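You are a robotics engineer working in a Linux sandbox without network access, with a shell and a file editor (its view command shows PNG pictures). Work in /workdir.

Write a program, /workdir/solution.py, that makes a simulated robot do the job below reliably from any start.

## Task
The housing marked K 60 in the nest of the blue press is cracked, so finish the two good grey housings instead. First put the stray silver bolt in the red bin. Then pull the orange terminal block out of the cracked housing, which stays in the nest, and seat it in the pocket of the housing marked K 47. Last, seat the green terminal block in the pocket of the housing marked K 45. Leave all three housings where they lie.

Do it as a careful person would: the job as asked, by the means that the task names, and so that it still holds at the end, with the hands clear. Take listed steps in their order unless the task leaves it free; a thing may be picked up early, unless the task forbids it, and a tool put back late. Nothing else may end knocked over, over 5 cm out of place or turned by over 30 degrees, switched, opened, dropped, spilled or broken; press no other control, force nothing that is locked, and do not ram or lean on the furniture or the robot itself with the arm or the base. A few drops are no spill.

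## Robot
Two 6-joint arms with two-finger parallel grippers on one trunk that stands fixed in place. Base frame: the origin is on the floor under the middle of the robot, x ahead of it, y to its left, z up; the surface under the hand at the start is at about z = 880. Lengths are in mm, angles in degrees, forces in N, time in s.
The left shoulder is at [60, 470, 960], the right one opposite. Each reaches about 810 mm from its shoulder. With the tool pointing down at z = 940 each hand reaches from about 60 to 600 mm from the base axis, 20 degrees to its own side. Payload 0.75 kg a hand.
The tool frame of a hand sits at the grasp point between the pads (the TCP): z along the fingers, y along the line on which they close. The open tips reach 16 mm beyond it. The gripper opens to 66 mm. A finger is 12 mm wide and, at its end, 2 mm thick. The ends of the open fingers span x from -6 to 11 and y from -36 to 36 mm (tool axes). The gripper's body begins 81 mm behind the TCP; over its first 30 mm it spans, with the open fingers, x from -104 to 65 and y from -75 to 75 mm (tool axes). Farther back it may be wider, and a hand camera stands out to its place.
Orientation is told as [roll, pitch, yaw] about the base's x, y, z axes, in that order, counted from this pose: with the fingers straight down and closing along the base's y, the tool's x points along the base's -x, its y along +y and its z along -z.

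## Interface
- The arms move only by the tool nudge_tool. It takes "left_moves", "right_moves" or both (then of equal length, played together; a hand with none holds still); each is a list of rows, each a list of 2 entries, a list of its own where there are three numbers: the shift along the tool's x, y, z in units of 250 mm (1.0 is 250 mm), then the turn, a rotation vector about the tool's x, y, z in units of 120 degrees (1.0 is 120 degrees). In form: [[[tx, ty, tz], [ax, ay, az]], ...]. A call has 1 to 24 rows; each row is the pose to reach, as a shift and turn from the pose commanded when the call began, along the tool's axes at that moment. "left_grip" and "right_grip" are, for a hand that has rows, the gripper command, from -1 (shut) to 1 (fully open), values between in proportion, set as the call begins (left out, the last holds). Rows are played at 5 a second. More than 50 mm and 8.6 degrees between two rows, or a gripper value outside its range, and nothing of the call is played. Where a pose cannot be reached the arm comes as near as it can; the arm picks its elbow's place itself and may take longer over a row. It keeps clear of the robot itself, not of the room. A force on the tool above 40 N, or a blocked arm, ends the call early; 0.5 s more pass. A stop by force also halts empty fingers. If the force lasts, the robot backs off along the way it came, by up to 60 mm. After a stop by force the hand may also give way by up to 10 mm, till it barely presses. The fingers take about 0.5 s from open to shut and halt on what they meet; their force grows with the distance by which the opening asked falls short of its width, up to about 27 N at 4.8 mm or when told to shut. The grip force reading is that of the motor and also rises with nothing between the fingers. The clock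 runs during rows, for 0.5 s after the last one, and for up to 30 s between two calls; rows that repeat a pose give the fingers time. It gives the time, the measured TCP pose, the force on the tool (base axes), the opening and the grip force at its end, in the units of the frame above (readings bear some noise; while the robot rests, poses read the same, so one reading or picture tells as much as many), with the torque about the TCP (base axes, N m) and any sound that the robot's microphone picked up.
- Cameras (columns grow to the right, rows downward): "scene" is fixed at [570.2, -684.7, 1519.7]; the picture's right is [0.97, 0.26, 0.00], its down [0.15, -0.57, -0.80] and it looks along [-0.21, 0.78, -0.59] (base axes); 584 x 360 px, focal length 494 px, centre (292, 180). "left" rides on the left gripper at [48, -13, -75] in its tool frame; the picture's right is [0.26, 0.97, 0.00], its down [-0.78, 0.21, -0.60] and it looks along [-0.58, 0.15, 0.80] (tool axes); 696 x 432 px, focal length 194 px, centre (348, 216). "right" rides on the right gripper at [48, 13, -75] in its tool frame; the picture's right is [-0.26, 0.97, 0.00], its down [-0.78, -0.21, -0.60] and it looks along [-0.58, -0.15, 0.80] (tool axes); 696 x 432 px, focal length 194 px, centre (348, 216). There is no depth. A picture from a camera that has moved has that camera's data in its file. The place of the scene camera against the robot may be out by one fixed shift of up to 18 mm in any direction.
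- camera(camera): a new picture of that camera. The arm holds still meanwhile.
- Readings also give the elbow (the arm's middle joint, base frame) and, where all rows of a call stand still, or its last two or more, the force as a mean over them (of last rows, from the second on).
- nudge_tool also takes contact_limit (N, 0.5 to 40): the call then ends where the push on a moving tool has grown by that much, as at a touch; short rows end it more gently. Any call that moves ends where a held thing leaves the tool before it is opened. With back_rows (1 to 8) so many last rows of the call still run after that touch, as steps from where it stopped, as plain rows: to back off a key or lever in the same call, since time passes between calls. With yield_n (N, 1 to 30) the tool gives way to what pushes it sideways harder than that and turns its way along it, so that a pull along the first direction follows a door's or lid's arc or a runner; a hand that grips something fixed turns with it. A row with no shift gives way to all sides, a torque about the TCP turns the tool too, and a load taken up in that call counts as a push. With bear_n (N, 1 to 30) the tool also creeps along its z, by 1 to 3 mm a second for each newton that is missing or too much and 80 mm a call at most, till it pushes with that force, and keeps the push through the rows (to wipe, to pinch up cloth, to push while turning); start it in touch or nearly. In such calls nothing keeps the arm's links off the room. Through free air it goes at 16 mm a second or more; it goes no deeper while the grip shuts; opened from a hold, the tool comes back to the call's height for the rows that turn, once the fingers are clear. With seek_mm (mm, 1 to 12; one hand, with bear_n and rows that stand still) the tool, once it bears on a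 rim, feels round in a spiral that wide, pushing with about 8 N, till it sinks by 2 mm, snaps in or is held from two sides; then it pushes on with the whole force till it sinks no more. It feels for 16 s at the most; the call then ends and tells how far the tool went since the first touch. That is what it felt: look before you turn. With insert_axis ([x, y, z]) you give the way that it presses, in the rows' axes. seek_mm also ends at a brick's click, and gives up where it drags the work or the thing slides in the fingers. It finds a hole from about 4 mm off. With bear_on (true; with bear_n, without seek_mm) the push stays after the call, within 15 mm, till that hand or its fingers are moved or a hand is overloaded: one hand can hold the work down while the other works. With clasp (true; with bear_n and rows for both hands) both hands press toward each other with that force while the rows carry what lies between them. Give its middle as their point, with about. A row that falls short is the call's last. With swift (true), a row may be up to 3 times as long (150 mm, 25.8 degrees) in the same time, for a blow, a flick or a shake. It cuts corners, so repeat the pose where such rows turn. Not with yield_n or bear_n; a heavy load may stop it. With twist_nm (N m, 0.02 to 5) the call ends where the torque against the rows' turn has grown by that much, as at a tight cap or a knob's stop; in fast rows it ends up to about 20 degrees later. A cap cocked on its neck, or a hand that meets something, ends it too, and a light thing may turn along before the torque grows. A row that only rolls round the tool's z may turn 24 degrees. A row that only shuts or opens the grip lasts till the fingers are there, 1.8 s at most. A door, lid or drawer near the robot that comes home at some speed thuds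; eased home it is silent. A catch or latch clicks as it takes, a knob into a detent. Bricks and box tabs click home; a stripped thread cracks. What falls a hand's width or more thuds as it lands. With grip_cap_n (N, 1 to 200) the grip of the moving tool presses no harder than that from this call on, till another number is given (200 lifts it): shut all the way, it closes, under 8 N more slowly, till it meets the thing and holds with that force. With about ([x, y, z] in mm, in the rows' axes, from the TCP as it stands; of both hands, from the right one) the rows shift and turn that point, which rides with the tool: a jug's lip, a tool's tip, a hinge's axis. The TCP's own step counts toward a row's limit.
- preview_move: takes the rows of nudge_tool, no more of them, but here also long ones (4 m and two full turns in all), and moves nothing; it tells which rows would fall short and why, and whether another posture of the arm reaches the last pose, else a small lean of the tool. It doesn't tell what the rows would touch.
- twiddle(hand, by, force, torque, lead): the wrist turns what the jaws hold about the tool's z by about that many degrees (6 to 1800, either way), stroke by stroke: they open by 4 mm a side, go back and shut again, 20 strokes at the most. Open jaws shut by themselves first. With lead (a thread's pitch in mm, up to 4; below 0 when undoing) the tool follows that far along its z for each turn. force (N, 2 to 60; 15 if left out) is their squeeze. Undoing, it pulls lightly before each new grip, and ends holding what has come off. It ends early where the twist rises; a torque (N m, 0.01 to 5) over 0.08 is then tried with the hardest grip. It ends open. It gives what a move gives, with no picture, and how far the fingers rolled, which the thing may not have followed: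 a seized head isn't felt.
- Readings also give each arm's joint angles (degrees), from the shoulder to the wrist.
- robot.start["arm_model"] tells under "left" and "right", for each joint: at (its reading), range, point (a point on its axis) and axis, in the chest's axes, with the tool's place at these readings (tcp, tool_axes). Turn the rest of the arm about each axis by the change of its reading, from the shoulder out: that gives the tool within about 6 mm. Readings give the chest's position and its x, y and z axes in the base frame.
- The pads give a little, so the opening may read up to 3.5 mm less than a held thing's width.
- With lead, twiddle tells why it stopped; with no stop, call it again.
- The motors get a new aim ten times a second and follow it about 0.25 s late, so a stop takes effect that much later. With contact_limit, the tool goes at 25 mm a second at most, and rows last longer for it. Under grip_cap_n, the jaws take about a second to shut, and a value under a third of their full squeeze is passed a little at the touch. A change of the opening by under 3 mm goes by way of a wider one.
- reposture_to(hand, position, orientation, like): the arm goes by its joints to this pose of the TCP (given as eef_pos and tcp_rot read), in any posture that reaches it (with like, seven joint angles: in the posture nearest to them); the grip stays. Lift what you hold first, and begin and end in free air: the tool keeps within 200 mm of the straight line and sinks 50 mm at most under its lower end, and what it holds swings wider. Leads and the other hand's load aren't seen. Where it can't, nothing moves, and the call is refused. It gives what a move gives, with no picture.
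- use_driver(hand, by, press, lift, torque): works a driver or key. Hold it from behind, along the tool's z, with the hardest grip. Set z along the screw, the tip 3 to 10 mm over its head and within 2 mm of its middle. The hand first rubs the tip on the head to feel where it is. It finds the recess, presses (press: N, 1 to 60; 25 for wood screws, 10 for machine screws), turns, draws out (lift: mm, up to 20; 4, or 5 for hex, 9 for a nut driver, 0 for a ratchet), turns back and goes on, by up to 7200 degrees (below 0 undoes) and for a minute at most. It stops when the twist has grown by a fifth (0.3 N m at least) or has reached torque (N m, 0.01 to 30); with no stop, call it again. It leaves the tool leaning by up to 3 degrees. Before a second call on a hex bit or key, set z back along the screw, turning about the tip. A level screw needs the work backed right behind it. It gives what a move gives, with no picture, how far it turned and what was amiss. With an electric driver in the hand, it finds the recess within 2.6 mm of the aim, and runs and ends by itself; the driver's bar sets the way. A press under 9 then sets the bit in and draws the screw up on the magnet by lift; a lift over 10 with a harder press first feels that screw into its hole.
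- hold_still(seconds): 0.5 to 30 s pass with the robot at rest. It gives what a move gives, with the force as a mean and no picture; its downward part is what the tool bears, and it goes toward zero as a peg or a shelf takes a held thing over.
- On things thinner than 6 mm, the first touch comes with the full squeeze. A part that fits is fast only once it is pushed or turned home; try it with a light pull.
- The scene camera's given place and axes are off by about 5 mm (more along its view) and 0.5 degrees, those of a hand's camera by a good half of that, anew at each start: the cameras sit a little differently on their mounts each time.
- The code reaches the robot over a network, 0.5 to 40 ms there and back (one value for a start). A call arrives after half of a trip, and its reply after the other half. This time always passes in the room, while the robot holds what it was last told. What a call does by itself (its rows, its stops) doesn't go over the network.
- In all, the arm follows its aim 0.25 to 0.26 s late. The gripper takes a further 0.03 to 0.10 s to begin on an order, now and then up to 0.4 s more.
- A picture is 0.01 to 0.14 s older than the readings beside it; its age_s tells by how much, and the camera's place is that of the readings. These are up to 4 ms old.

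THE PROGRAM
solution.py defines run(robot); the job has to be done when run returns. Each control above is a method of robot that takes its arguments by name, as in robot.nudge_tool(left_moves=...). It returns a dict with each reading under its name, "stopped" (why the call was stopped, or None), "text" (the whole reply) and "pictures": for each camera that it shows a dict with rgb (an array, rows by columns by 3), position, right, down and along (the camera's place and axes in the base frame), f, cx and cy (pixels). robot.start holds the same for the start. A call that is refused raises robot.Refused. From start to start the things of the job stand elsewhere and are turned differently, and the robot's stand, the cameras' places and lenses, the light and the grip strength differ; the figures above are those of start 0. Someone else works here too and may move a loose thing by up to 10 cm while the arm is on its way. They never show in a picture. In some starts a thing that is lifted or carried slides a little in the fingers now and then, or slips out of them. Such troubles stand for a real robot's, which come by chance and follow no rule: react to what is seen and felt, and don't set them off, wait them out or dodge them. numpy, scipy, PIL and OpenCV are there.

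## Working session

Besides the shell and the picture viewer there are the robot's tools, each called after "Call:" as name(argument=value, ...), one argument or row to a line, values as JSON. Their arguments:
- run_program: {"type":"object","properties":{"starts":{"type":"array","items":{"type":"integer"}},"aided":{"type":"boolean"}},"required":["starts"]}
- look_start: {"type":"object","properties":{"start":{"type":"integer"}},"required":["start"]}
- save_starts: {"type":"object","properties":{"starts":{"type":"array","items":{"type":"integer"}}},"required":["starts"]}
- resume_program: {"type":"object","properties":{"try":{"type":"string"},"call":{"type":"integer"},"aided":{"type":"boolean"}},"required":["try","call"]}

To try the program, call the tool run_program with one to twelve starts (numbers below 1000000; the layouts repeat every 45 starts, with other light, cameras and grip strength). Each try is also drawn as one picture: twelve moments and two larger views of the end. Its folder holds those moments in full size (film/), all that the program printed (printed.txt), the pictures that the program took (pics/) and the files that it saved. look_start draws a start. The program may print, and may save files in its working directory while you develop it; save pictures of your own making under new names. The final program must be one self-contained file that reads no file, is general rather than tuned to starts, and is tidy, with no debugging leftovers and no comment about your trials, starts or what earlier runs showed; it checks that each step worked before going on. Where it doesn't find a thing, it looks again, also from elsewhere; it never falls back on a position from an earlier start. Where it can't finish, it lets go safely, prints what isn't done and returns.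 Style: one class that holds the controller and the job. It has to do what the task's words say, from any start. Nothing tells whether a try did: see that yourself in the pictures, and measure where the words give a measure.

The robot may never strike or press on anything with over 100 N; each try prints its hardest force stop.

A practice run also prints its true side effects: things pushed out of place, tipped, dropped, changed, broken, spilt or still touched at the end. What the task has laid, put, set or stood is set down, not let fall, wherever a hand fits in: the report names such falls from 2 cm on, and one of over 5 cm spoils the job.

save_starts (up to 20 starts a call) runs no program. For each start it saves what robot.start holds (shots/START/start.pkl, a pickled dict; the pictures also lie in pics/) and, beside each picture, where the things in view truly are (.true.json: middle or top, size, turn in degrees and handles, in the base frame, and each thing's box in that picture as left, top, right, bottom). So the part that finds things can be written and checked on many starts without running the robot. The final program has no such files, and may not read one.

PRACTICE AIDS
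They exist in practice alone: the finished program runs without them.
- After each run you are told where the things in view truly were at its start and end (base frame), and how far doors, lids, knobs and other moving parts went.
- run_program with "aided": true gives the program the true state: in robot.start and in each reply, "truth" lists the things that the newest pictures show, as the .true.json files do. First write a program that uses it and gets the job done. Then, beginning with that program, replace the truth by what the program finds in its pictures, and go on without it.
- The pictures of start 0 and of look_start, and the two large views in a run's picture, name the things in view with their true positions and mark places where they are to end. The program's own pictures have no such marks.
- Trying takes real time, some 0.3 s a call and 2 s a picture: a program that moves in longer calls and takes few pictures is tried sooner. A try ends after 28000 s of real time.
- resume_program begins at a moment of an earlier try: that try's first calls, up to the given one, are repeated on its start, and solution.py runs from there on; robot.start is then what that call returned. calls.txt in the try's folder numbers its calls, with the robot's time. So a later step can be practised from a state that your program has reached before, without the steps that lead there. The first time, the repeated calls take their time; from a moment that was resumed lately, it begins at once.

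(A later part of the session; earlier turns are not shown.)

```bash
cd /workdir; sed -n 1500,2043p dev/job.py
```

```text
            slid = np.any(np.greater(gap_between(expected, fit.pose), (2, 3)))
            frame = fit.pose if slid else nudged(expected, twist_between(expected, fit.pose) / 2)
            self.held.pose = inverse(tool) @ frame
        view.blind |= silhouette(view, [apply(tool @ self.held.pose, BLOCK_CORNERS)], 3)
        return seen

    def see_bolt(self, view):
        """Checks that the bolt still lies where it did, and corrects its place."""
        lie = bolt_lie(self.things["bolt"])
        self.see_near_housing(view, lie[:3])
        lie, shine = (find_standing_bolt([view], lie[:3], 12) if lie[4] > 80 else
                      refine_bolt([view], lie, np.array([2, 2, 0.2, 1, 1])))
        if shine > 0.3:
            self.things["bolt"] = bolt_pose(lie)
        return shine > 0.3

    def is_seated(self, view, colour, housing):
        if not (self.see_nest(view) if housing == NEST else self.see_housing(view, housing, 120)):
            return False
        seat, slack = self.things[housing], (1, 1, 4, 3, 3, 2)
        if housing == NEST and fit_edges(view, seat, NEST_EDGES, (2, 2), [0.5] * 6).share < 0.5:
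            return False
        fit = fit_edges(view, seat, SEATED_EDGES, (6, 4, 3, 2, 2), slack, TINTS[colour])
        miss = twist_between(seat, fit.pose)
        return fit.share > 0.55 and np.abs(miss[:3]).max() < 2.2 and np.abs(miss[3:]).max() < 5

    def sits_in(self, colour, housing):
        """Whether a block that was last seen at a housing is seated in it."""
        if level_gap(self.things[colour], self.things[housing]) >= 60:
            return False
        return any(self.is_seated(view, colour, housing) for view in self.look_into(housing, 2))

    def is_binned(self, name):
        return distance_from(self.things[name][:3, 3], self.things["bin"], [BIN_SHADOW]) < -6

    # ------------------------------------------------------------------------------ finding

    def note_layout(self, view):
        """Notes the press, the bin and the green block where they are still unknown."""
        if "press" not in self.things and (frame := find_press(view)) is not None:
            self.note_nest(frame)
        if "bin" not in self.things and (frame := find_bin(view)) is not None:
            self.things["bin"] = frame
        if "green" not in self.things and (place := block_place(view, "green")) is not None:
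            self.things["green"] = level(*place)

    def name_housing(self, guess):
        """Reads the label of a housing that was seen from afar, and gives the guess's error."""
        for view in self.look_around(apply(guess, (25, 0, 0)), 3):
            frame = self.spot_housing(view, guess, 120)
            if frame is not None and (name := read_label(view, frame)):
                self.things[name] = frame
                return frame[:3, 3] - guess[:3, 3]
        return None

    def survey(self):
        """Finds all but the bolt by the scene camera, and what it misses by the hands' cameras."""
        wanted = {"press", "bin", "green", *HOUSINGS}
        first = self.look_at_scene()
        self.note_layout(first)
        for hand in HANDS:
            self.work_with(hand)
        self.park()
        second = self.look_at_scene()
        self.note_layout(second)
        guesses, nest = [], self.things.get(NEST, pose())
        for new in find_housings(first) + find_housings(second):
            if all(gap_between(new, old)[0] > 60 for old in (nest, *guesses)):
                guesses.append(new)
        guesses.sort(key=lambda guess: -guess[1, 3])
        errors = [error for error in map(self.name_housing, guesses)
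                  if error is not None and np.linalg.norm(error) < 45]
        if errors:
            for name in self.things.keys() - set(HOUSINGS):
                self.things[name] = shifted(self.things[name], np.mean(errors, axis=0))
        for place in search_places(self.shoulder["right"]):
            if wanted <= self.things.keys():
                break
            for view in self.look_around(place + 70 * UP, 2):
                self.note_layout(view)
                for guess in find_housings(view):
                    if all(gap_between(guess, frame)[0] > 40 for frame in self.things.values()):
                        self.name_housing(guess)
        if missing := wanted - self.things.keys():
            raise RuntimeError("not found: " + ", ".join(sorted(missing)))
        return True

    def inspect_block(self, colour, place, leads=2):
        """Looks at a place from up to three sides, and goes after a block that shows off it."""
        self.things[colour] = level(*place)
        for earlier, view in enumerate(self.look_around(place, 3, spread=115)):
            seen = self.see_block(view, colour, afresh=True)
            if earlier and not seen:
                seen = self.see_block(view, colour)
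            shown = np.r_[self.things[colour][:2, 3], BENCH + 15]
            self.see_bin(view)
            if leads and np.linalg.norm(shown - place) > 55:
                return self.inspect_block(colour, shown, leads - 1)
            if seen:
                return True
        return False

    def find_loose_block(self, colour):
        """Looks where the block was, then where the scene camera shows it, then everywhere."""
        last = self.things[colour][:3, 3]
        if self.inspect_block(colour, last):
            return
        self.park()
        shown = block_place(self.look_at_scene(), colour)
        places = ([] if shown is None else [shown]) + search_places(last)
        if not any(self.inspect_block(colour, place) for place in places):
            raise RuntimeError(f"the {colour} block is not to be seen")

    def bench_views(self, place):
        """Three views of the bench around a place, brought into line by a housing if one shows."""
        views, anchors = [], []
        for view in self.look_around(place, 3):
            name = self.see_near_housing(view, place)
            self.see_bin(view)
            bench, *press = solids_at(self.things["press"], (BENCH_TOP, *PRESS_BOXES))
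            elsewhere = silhouette(view, press, 5) | ~silhouette(view, [bench], 10)
            views.append(hiding(view, view.blind | elsewhere))
            anchors.append((name, self.things.get(name)))
        for view, (name, frame) in zip(views, anchors):
            if name and gap_between(frame, self.things[name])[0] < 12:
                view.camera = self.things[name] @ inverse(frame) @ view.camera
        return views

    def find_stray_bolt(self):
        """Looks where the bolt was, then round the housings, then all over the bench."""
        places = [self.things[name][:3, 3] for name in ("bolt", *HOUSINGS) if name in self.things]
        for place in places + search_places(places[0]):
            for _ in range(3):
                views = self.bench_views(place)
                lie, shine = find_bolt(views, [self.things[name] for name in HOUSINGS])
                if shine < 0.6 and len(views) > 1:
                    standing, gleam = find_standing_bolt(views, place, 130)
                    if gleam > 0.5:
                        return bolt_pose(standing)
                if lie is None or max(glint(view, lie[None])[0] for view in views) < 0.5:
                    break
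                if shine > 0.45 and np.linalg.norm(lie[:2] - place[:2]) < 75:
                    return bolt_pose(lie)
                place = lie[:3]
        raise RuntimeError("the bolt is not to be seen")

    # ----------------------------------------------------------- picking up and setting down

    def pick(self, name, grasps_for, sequel, see, skip):
        """Plans a grip, steers into it by the camera, and closes the fingers."""
        for _ in range(5):
            grasps = grasps_for(self.things[name])
            grasp = self.ranked_grasps(name, grasps, sequel, skip)[0]
            if name != "bin":
                unhindered = self.ranked_grasps(name, grasps, sequel, (*skip, "bin"))
                if self.make_room(name, unhindered, grasp):
                    continue
            if np.isinf(grasp.cost):
                raise RuntimeError(f"{name}: no hand can get a grip")
            self.work_with(grasp.hand)
            hover = self.above(self.hand, self.things[name] @ grasp.pose, self.HOVER - 15)
            if np.all(np.less(gap_between(self.tool(), hover), (35, 14))):
                break
            self.travel(hover)
            self.track(name, see, (30 if name == "bin" else 60, 180))
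        else:
            raise RuntimeError(f"{name}: no settled plan for a grip")
        self.grip(grasp.opening)
        for height in (50, 25, 10, 0, 0, 0):
            goal = self.above(self.hand, self.things[name] @ grasp.pose, height)
            self.move(goal, 15 if height else 5)
            self.track(name, see, (12, 20), close=height < 30 or name == "bin")
            if gap_between(self.tool(), self.things[name] @ grasp.pose)[0] < 1.6:
                break
        self.grip(0, rows=4)
        if self.opening() < (0.3 if name == "bin" else 5):
            self.grip(grasp.opening)
            raise RuntimeError(f"{name}: the fingers closed on nothing")
        origin = self.things.pop(name)
        self.held = SimpleNamespace(name=name, origin=origin, pose=inverse(self.tool()) @ origin,
                                    width=self.opening(), tries=0)

    def track(self, name, see, tolerance, close=False):
        """Looks for a thing again on the way to it; from close by it need not show clearly."""
        before, view = self.things[name], self.look()
        seen = see(view)
        distance, angle = gap_between(before, self.things[name])
        if distance > tolerance[0] or (angle > tolerance[1] if seen else not close):
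            raise RuntimeError(f"{name}: not where it was")
        if not seen:
            self.things[name] = before
        if name != "bin":
            self.see_bin(view)

    def pick_block(self, colour, housing, in_nest=False):
        """Grips a block so that it can be seated, or else so that it can be stood upright."""
        def sequel(hand, grasps):
            return np.minimum(self.seating_costs(hand, grasps, housing, [colour]),
                              4 + set_down_costs(inverse(grasps)).min(axis=1))

        lodged = level_gap(self.things[colour], self.things[NEST]) < 20
        skip = (colour, NEST) if lodged else (colour,)
        if in_nest:
            self.pick(colour, lambda block: block_grasps(block, (0, 4, -4), 8.5), sequel,
                      self.see_nest, skip)
        else:
            self.pick(colour, lambda block: block_grasps(block, (0, 10, -10, 22, -22), 9), sequel,
                      lambda view: self.see_block(view, colour), skip)
            centred = shifted(self.held.pose, (0, -self.held.pose[1, 3], 0))
            self.held.pose = squared(centred, (0, 1, 0))

    def release(self, spare):
        """Lets go. Fingertips that are caught in a gap are eased out of it with a slack grip."""
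        held, self.held, width = self.held, None, self.opening()
        self.things[held.name] = self.tool() @ held.pose
        for _ in range(5):
            self.grip(width + spare, rows=3)
            if self.opening() > width + 4.5:
                return
            self.grip(width + 1)
            self.press(raised(self.tool(), 6))
        raise RuntimeError(f"{held.name}: the fingers do not come free")

    def lay_down(self, goal):
        self.move(self.above(self.hand, goal, 25))
        self.move(raised(goal, 8), 8)
        self.press(raised(goal, -1))
        if gap_between(self.tool(), goal)[0] > 15:
            raise RuntimeError(f"{self.held.name}: the hand did not get down to its place")
        self.release(14)
        self.rise(self.HOVER - 15)

    def set_down(self, shoulder):
        """Puts what the hand holds on a free part of the bench, within easy reach of a shoulder."""
        hand, tool = self.hand, self.tool()
        spots = combinations(range(270, 640, 25), range(-450, 451, 25), [BENCH + 10]).T
        gaps = np.minimum(self.clearance(spots, ["bench"]), self.inland(spots) - 15)
        way, reach = np.linalg.norm([spots - tool[:3, 3], spots - shoulder], axis=2)
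        spot_costs = (way / 150 + np.maximum(75 - gaps, 0) / 12
                      + np.interp(reach, (470, 590, 800), (0, 3, 18)))
        tilt_costs = set_down_costs(self.held.pose)
        spot, heading, tilt = np.int32(combinations(np.flatnonzero(gaps > 40), range(0, 360, 15),
                                                    np.argsort(tilt_costs)[:3]))
        tools = pointing(spots[spot], heading, SET_DOWN_TILTS[tilt])
        tools = lowered_onto(tools, self.load(), BENCH)
        joints = arm_joints(self.shoulder[hand], tools)
        effort = np.abs(joints - arm_joints(self.shoulder[hand], tool)).max(axis=1) / 150
        costs = spot_costs[spot] + tilt_costs[tilt] + effort
        costs[joint_room(joints) <= 5] = np.inf
        likely = np.argsort(costs)[:600]
        costs = costs[likely] + self.strain(hand, tools[likely], self.opening() + 14)
        if np.isinf(costs.min()):
            raise RuntimeError("no free place on the bench")
        goal = tools[likely[costs.argmin()]]
        self.travel(self.above(hand, goal, 40))
        self.lay_down(goal)

    # ------------------------------------------------------------------------------ the bin

    def place_in_bin(self):
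        """The tool's pose for laying what it holds on the bin's floor."""
        sideways = (0, 20, -20, 40, -40)
        x, y, heading, tilt = combinations(sideways, sideways, range(0, 360, 30),
                                           range(-30, 46, 15))
        tools = self.things["bin"] @ pointing(np.c_[x, y, 0 * x], heading, tilt)
        tools = lowered_onto(tools, self.load(), BENCH + BIN_FLOOR + 2)
        heights = (tools @ self.held.pose)[:, 2, 3] - BENCH
        turning = np.abs(tools - self.tool())[:, :3, :3].max(axis=(1, 2))
        costs = (self.strain(self.hand, tools, self.opening() + 14) + (x * x + y * y) / 1000
                 + heights / 6 + turning)
        if np.isinf(costs.min()):
            raise RuntimeError("the bin is out of reach")
        return tools[costs.argmin()]

    def lay_bolt_in_bin(self):
        for _ in range(3):
            before, goal = self.things["bin"], self.place_in_bin()
            self.travel(self.above(self.hand, goal, self.HOVER + 35))
            seen = self.see_bin(self.look())
            if not seen and (frame := find_bin(self.look_at_scene())) is not None:
                self.things["bin"] = frame
            if gap_between(before, self.things["bin"])[0] < 25:
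                break
        goal = self.place_in_bin()
        self.travel(self.above(self.hand, goal, self.HOVER))
        self.lay_down(goal)
        view, lie = self.look(), bolt_lie(self.things["bolt"])
        lie, shine = refine_bolt([view], lie, np.array([10, 10, 3, 15, 10]))
        if shine > 0.4:
            self.things["bolt"] = bolt_pose(lie)
        if not self.see_bin(view) and shine <= 0.4:
            raise RuntimeError("neither the bolt nor the bin is in sight")

    def free_slides(self, shifts, margin):
        """The shifts by which the bin can slide without nearing a thing or the bench's edge."""
        frame = self.things["bin"]
        free = self.inland(frame[:3, 3] + shifts) >= min(70, self.inland(frame[:3, 3]))
        stages = np.linspace(0, shifts, 8)[:, :, None]
        for name in self.things.keys() - {"bin"}:
            points = np.vstack([lattice(*box, 20) for box in SOLIDS[name]])
            points = apply(self.things[name], points)
            points = points[points[:, 2] < BENCH + BIN_HEIGHT]
            if len(points) and not self.is_binned(name):
                gaps = distance_from(points - stages, frame, [BIN_SHADOW]).min(axis=2)
                free &= gaps.min(axis=0) >= np.minimum(margin, gaps[0] - 1.5)
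        return shifts[free]

    def crowding(self, name, grasp, shifts):
        """How much the bin would be in the way of a grip after each of several shifts."""
        way = np.array([self.above(grasp.hand, self.things[name] @ grasp.pose, height)
                        for height in (0, 25, 55)])
        points = apply(way, hand_points(grasp.hand, grasp.opening)).reshape(-1, 3)
        points = points[points[:, 2] < BENCH + BIN_HEIGHT + 25]
        gaps = distance_from(points - shifts[:, None], self.things["bin"], [BIN_BOX]).min(axis=1)
        return np.where(gaps > 3, (np.maximum(24 - gaps, 0) / 7) ** 2, np.inf)

    def make_room(self, name, grasps, hindered):
        """Slides the bin out of the way of a grip, if that is much better than the hindered one."""
        present = hindered.cost + self.crowding(name, hindered, np.zeros((1, 3)))[0] / 2
        if present < grasps[0].cost + 4 or self.is_binned(name):
            return False
        shifts = self.free_slides(BIN_SHIFTS, 18)
        costs = np.min([each.cost + self.crowding(name, each, shifts) for each in grasps], axis=0)
        costs += np.linalg.norm([shifts, self.bin_trail[-1] + shifts], axis=2).sum(axis=0) / 150
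        helps = costs.min(initial=np.inf) + 3 < present
        if helps:
            self.slide_bin(shifts[costs.argmin()])
        return helps

    def make_room_around(self, name):
        """Slides the bin farther from a thing, if that frees the bench around it."""
        shifts = np.vstack([np.zeros(3), self.free_slides(BIN_SHIFTS, 18)])
        gaps = distance_from(self.things[name][:3, 3] - shifts, self.things["bin"], [BIN_SHADOW])
        merits = np.minimum(gaps, 170) - np.linalg.norm(shifts, axis=1) / 3
        if merits.max() > merits[0] + 10:
            self.slide_bin(shifts[merits.argmax()])

    def slide_bin(self, shift):
        def sequel(hand, grasps):
            return self.strain(hand, shifted(self.things["bin"], shift) @ grasps, 40, ["bin"])

        self.pick("bin", bin_grasps, sequel, self.see_bin, ())
        start = self.tool()
        try:
            self.move(shifted(start, shift + 3 * UP), 8)
        finally:
            self.bin_trail.append(self.bin_trail[-1] + (self.tool() - start)[:3, 3] * (1, 1, 0))
            self.release(30)
        self.rise(60)
        self.see_bin(self.look())

    def return_bin(self):
        """Slides the bin back to its place, or else as far back along its trail as it can go."""
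        errors = combinations(range(-24, 25, 6), range(-24, 25, 6), [0]).T
        for stop, place in enumerate(self.bin_trail):
            back = place - self.bin_trail[-1]
            if np.linalg.norm(back) < 20:
                break
            shifts = self.free_slides(back + errors, 8)
            misses = np.linalg.norm(shifts - back, axis=1)
            if misses.min(initial=np.inf) < np.linalg.norm(back) - 15:
                self.slide_bin(shifts[misses.argmin()])
                del self.bin_trail[max(stop, 1):-1]
                break
        return np.linalg.norm(self.bin_trail[-1]) < 40

    # ---------------------------------------------------------------------------- inserting

    def misfit(self, housing, reach=0):
        """Measures the held block's shift and turn from its seat, in the housing's axes."""
        before, view = self.things[housing], self.look()
        seen = [self.see_held_block(view), self.see_housing(view, housing, reach)]
        if not (all(seen) if reach else any(seen)):
            raise RuntimeError(f"{housing}: block and pocket are not both in sight")
        if level_gap(before, self.things[housing]) > 20:
            raise RuntimeError(f"{housing}: not where it was")
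        misfit = twist_between(SEATED, inverse(self.things[housing]) @ self.tool() @ self.held.pose)
        if np.linalg.norm(misfit[3:]) > 12:
            raise RuntimeError(f"{housing}: the block is turned against the pocket")
        return misfit

    def depth_in(self, housing):
        """How far the highest corner of the held block's underside is below the pocket's rim."""
        return -apply(nudged(SEATED, self.misfit(housing)), BLOCK_CORNERS[::2])[:, 2].max()

    def over_seat(self, housing, height, aside=(0, 0)):
        """The tool's pose that holds the block at a height over its seat."""
        return self.things[housing] @ shifted(SEATED, (*aside, height)) @ inverse(self.held.pose)

    def sighting_pose(self, housing):
        """A pose over a housing from which the fingers and the held block hide little of it."""
        hand, sideways = self.hand, (0, 20, -20, 40, -40, 60, -60)
        shifts = combinations(sideways, sideways, [0]).T
        tools = shifted(self.above(hand, self.over_seat(housing, 0), 55), shifts)
        view = make_view(self.robot.start["pictures"][hand], self.mount[hand])
        view.blind = silhouette(view, finger_solids(pose(), self.opening()) + [self.load()], 6)
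        shown = [min(len(visible_edges(view, frame, HOUSING_EDGES)[0]), 200)
                 for frame in inverse(tools) @ self.things[housing]]
        gaps = self.clearance(apply(tools, self.body())).min(axis=1)
        joints = arm_joints(self.shoulder[hand], tools)
        merits = shown - np.linalg.norm(shifts, axis=1) - 30 * stretch_costs(joints)
        possible = (joint_room(joints) > 0) & (gaps >= min(20, gaps[0]))
        return tools[np.where(possible, merits, -np.inf).argmax()]

    def enter_pocket(self, housing, aside):
        """Lines the block up just over the rim and lowers it; tells whether it went in."""
        for _ in range(4):
            self.move(self.over_seat(housing, POCKET_DEPTH + 4, aside), 6)
            misfit = self.misfit(housing)
            if np.abs(misfit[:2] - aside).max() < 0.8 and np.abs(misfit[3:]).max() < 2.5:
                break
        self.press(self.over_seat(housing, POCKET_DEPTH - 3.5, aside))
        if self.depth_in(housing) < 1.2:
            return False
        self.press(self.over_seat(housing, POCKET_DEPTH - 7, aside))
        return self.depth_in(housing) > 3.5

    def insert(self, housing):
        """Brings the held block into a pocket, presses it home and lets go."""
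        self.travel(self.sighting_pose(housing))
        self.misfit(housing, 130)
        self.travel(self.over_seat(housing, 28))
        self.misfit(housing)
        if not any(self.enter_pocket(housing, aside) for aside in FEELING_PATTERN):
            raise RuntimeError(f"{housing}: the block does not enter the pocket")
        self.press(self.over_seat(housing, 1))
        unloaded = self.aim[self.hand]
        for _ in range(3):
            self.sink(3)
            if self.misfit(housing)[2] < 1.2:
                break
        self.send([unloaded])
        self.release(6)
        self.move(raised(self.tool(), 20), 7)
        self.rise(30)

    # -------------------------------------------------------------------------------- steps

    def bin_bolt(self):
        if not self.held:
            self.things["bolt"] = self.find_stray_bolt()
            if not self.is_binned("bolt"):
                self.pick("bolt", bolt_grasps, lambda hand, grasps: 0, self.see_bolt, ("bolt",))
                self.rise(self.HOVER)
        if self.held:
            self.lay_bolt_in_bin()
        if self.is_binned("bolt"):
            del self.things["bolt"]
        return "bolt" not in self.things

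    def pull_orange(self):
        if self.held or gap_between(self.things["orange"], self.things[NEST] @ SEATED)[0] > 5:
            return True
        for view in self.look_into(NEST, 3):
            if self.see_nest(view):
                self.see_bin(view)
                break
        self.pick_block("orange", "K 47", in_nest=True)
        start, nest = self.tool(), self.things[NEST]
        self.move(raised(start, 18), 4)
        view = self.look()
        self.see_held_block(view)
        stayed, lifted = (fit_edges(view, frame, NEST_EDGES, (4, 3, 2, 2), [1.5] * 6).count
                          for frame in (nest, self.tool() @ inverse(start) @ nest))
        if lifted > stayed + 15:
            self.lay_down(start)
            raise RuntimeError("the cracked housing came up with the block")
        self.rise(16)
        return True

    def seat(self, colour, housing):
        """Takes a block one stage nearer to its seat, and tells whether it is seated."""
        if not self.held and self.sits_in(colour, housing):
            return True
        if not self.held and colour == "orange" and self.sits_in(colour, NEST):
            self.pull_orange()
        if not self.held:
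            self.find_loose_block(colour)
            self.pick_block(colour, housing)
            self.rise(30)
            self.see_held_block(self.look())
        self.held.tries += 1
        in_vain = self.held.tries > 3
        if in_vain or self.seating_costs(self.hand, inverse(self.held.pose)[None], housing)[0] > 9:
            self.prepare_new_grip(housing, in_vain)
            return False
        self.insert(housing)
        return self.is_seated(self.look(), colour, housing)

    def prepare_new_grip(self, housing, look_again):
        """Sets the block down for a better grip; where that changes nothing, room is lacking."""
        held = self.held
        self.set_down(self.shoulder[self.nearer_hand(self.things[housing][:3, 3])])
        if np.all(np.less(gap_between(held.origin, self.things[held.name]), (60, 35))):
            self.make_room_around(housing)
        views = self.look_into(housing, 3)
        if look_again and not any(self.see_housing(view, housing, 130) for view in views):
            raise RuntimeError(f"{housing} is not to be seen")

    def clear_hands(self):
        if self.held:
            self.set_down(self.shoulder[self.hand])
        self.park()
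        return True

    def attempt(self, step, tries):
        """Takes a step up again and again till it has worked, or its tries or time are spent."""
        deadline = self.state["time_s"] + self.PATIENCE
        while tries and self.state["time_s"] < deadline:
            tries -= 1
            try:
                if step():
                    return True
            except self.setbacks as setback:
                print("Setback:", setback)
                with suppress(*self.setbacks):
                    if self.hand and self.tool()[2, 3] < BENCH + 110:
                        self.rise(35)
        return False

    def run(self):
        steps = [("finding the things on the bench", self.survey, 2),
                 ("putting the bolt in the red bin", self.bin_bolt, 14),
                 ("pulling the orange block out of K 60", self.pull_orange, 8),
                 ("seating the orange block in K 47", lambda: self.seat("orange", "K 47"), 20),
                 ("seating the green block in K 45", lambda: self.seat("green", "K 45"), 20)]
        undone = [name for name, _, _ in steps]
        for name, step, tries in steps:
            if undone == [name]:
                self.attempt(self.return_bin, 3)
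            if not self.attempt(step, tries):
                break
            undone.remove(name)
        if self.held:
            self.attempt(self.clear_hands, 3)
        if not self.attempt(self.return_bin, 3):
            undone.append("sliding the bin back")
        if not self.attempt(self.clear_hands, 3):
            undone.append("clearing the hands")
        print("Not done: " + "; ".join(undone) if undone else "The job is done.")


def run(robot):
    Job(robot).run()
```

Call:
resume_program(
  try="036_start175",
  call=106,
  aided=true,
)

```text
start 175: the program ran to its end; ended at 338 s after 164 calls; force stops 0; side effects: reject bin was pushed out of place; picture: runs/037_start175/film.png
truly, at the start (base frame, mm): bolt middle [474.0, -310.0, 899.0], turned -118.0 degrees; red reject bin middle [451.0, -65.0, 920.0], turned -95.0 degrees; terminal block middle [708.0, -178.0, 931.0], turned -90.0 degrees; K 47 pocket top [468.0, -359.0, 888.0], turned -90.0 degrees; terminal block middle [587.0, 125.0, 893.0], turned -76.0 degrees; K 45 pocket top [463.0, 150.0, 888.0], turned 175.0 degrees; switch housing middle [480.0, -381.0, 892.0], turned -90.0 degrees; switch housing middle [440.0, 140.0, 892.0], turned 175.0 degrees
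truly, at the end (base frame, mm): bolt middle [443.0, 9.0, 892.0], turned -127.0 degrees; red reject bin middle [439.0, 8.0, 920.0], turned -99.0 degrees; terminal block middle [470.0, -358.0, 901.0], turned -89.0 degrees; K 47 pocket top [469.0, -359.0, 888.0], turned -90.0 degrees; terminal block middle [466.0, 159.0, 901.0], turned 170.0 degrees; K 45 pocket top [466.0, 159.0, 888.0], turned 170.0 degrees; switch housing middle [481.0, -381.0, 892.0], turned -90.0 degrees; switch housing middle [442.0, 151.0, 892.0], turned 170.0 degrees; test fixture clamp middle [688.0, -663.0, 1064.0], turned to 0.0 degrees (shut 90.0, open 0.0)
truly, parts that move: test fixture clamp turns from 90 (shut) to 0 (open) degrees: 0 at the start, 0 to 0 on the way, 0 at the end; press ram slides from -1 (shut) to 52 (open) mm: -0 at the start, -0 to -0 on the way, -0 at the end; press lever turns from 0 (shut) to 70 (open) degrees: -0 at the start, -0 to -0 on the way, -0 at the end; test fixture tilting table turns from 0 (shut) to 65 (open) degrees: 0 at the start, 0 to 0 on the way, 0 at the end; marking die slides from 0 (shut) to 11 (open) mm: -0 at the start, -0 to -0 on the way, -0 at the end
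The job is done.
```

```bash
cd /workdir; cd dev; ./sm 037_start175 | head -60
```

```text
 4 TRUE bolt [ 443 16 892 -127 60]
 4 TRUE terminal block [587 125 893 -76 0]
 4 TRUE switch housing [ 481 -381 892 -90 0]
 4 > pick green (green) t=150
 18 > set_down [ 60.1 470. 960.2] t=165
 24 > slide_bin [ -31.1 -115.9 0. ] t=175
 24 > pick bin () t=175
 28 TRUE terminal block [603 92 893 -62 0]
 46 TRUE bolt [ 412 -100 892 -127 60]
 46 TRUE red reject bin [ 408 -102 920 -99 0]
 51 > pick green (green) t=216
 65 > set_down [ 60.1 470. 960.2] t=229
 74 TRUE terminal block [ 381 46 893 -106 0]
 74 > pick green (green) t=246
 88 > insert K 45 t=261
140 TRUE terminal block [466 159 901 170 0]
140 > slide_bin [ 32.1 109.4 0. ] t=302
140 > pick bin () t=302
164 TRUE bolt [ 443 9 892 -127 60]
164 TRUE red reject bin [439 8 920 -99 0]
165 cpu 11 
```

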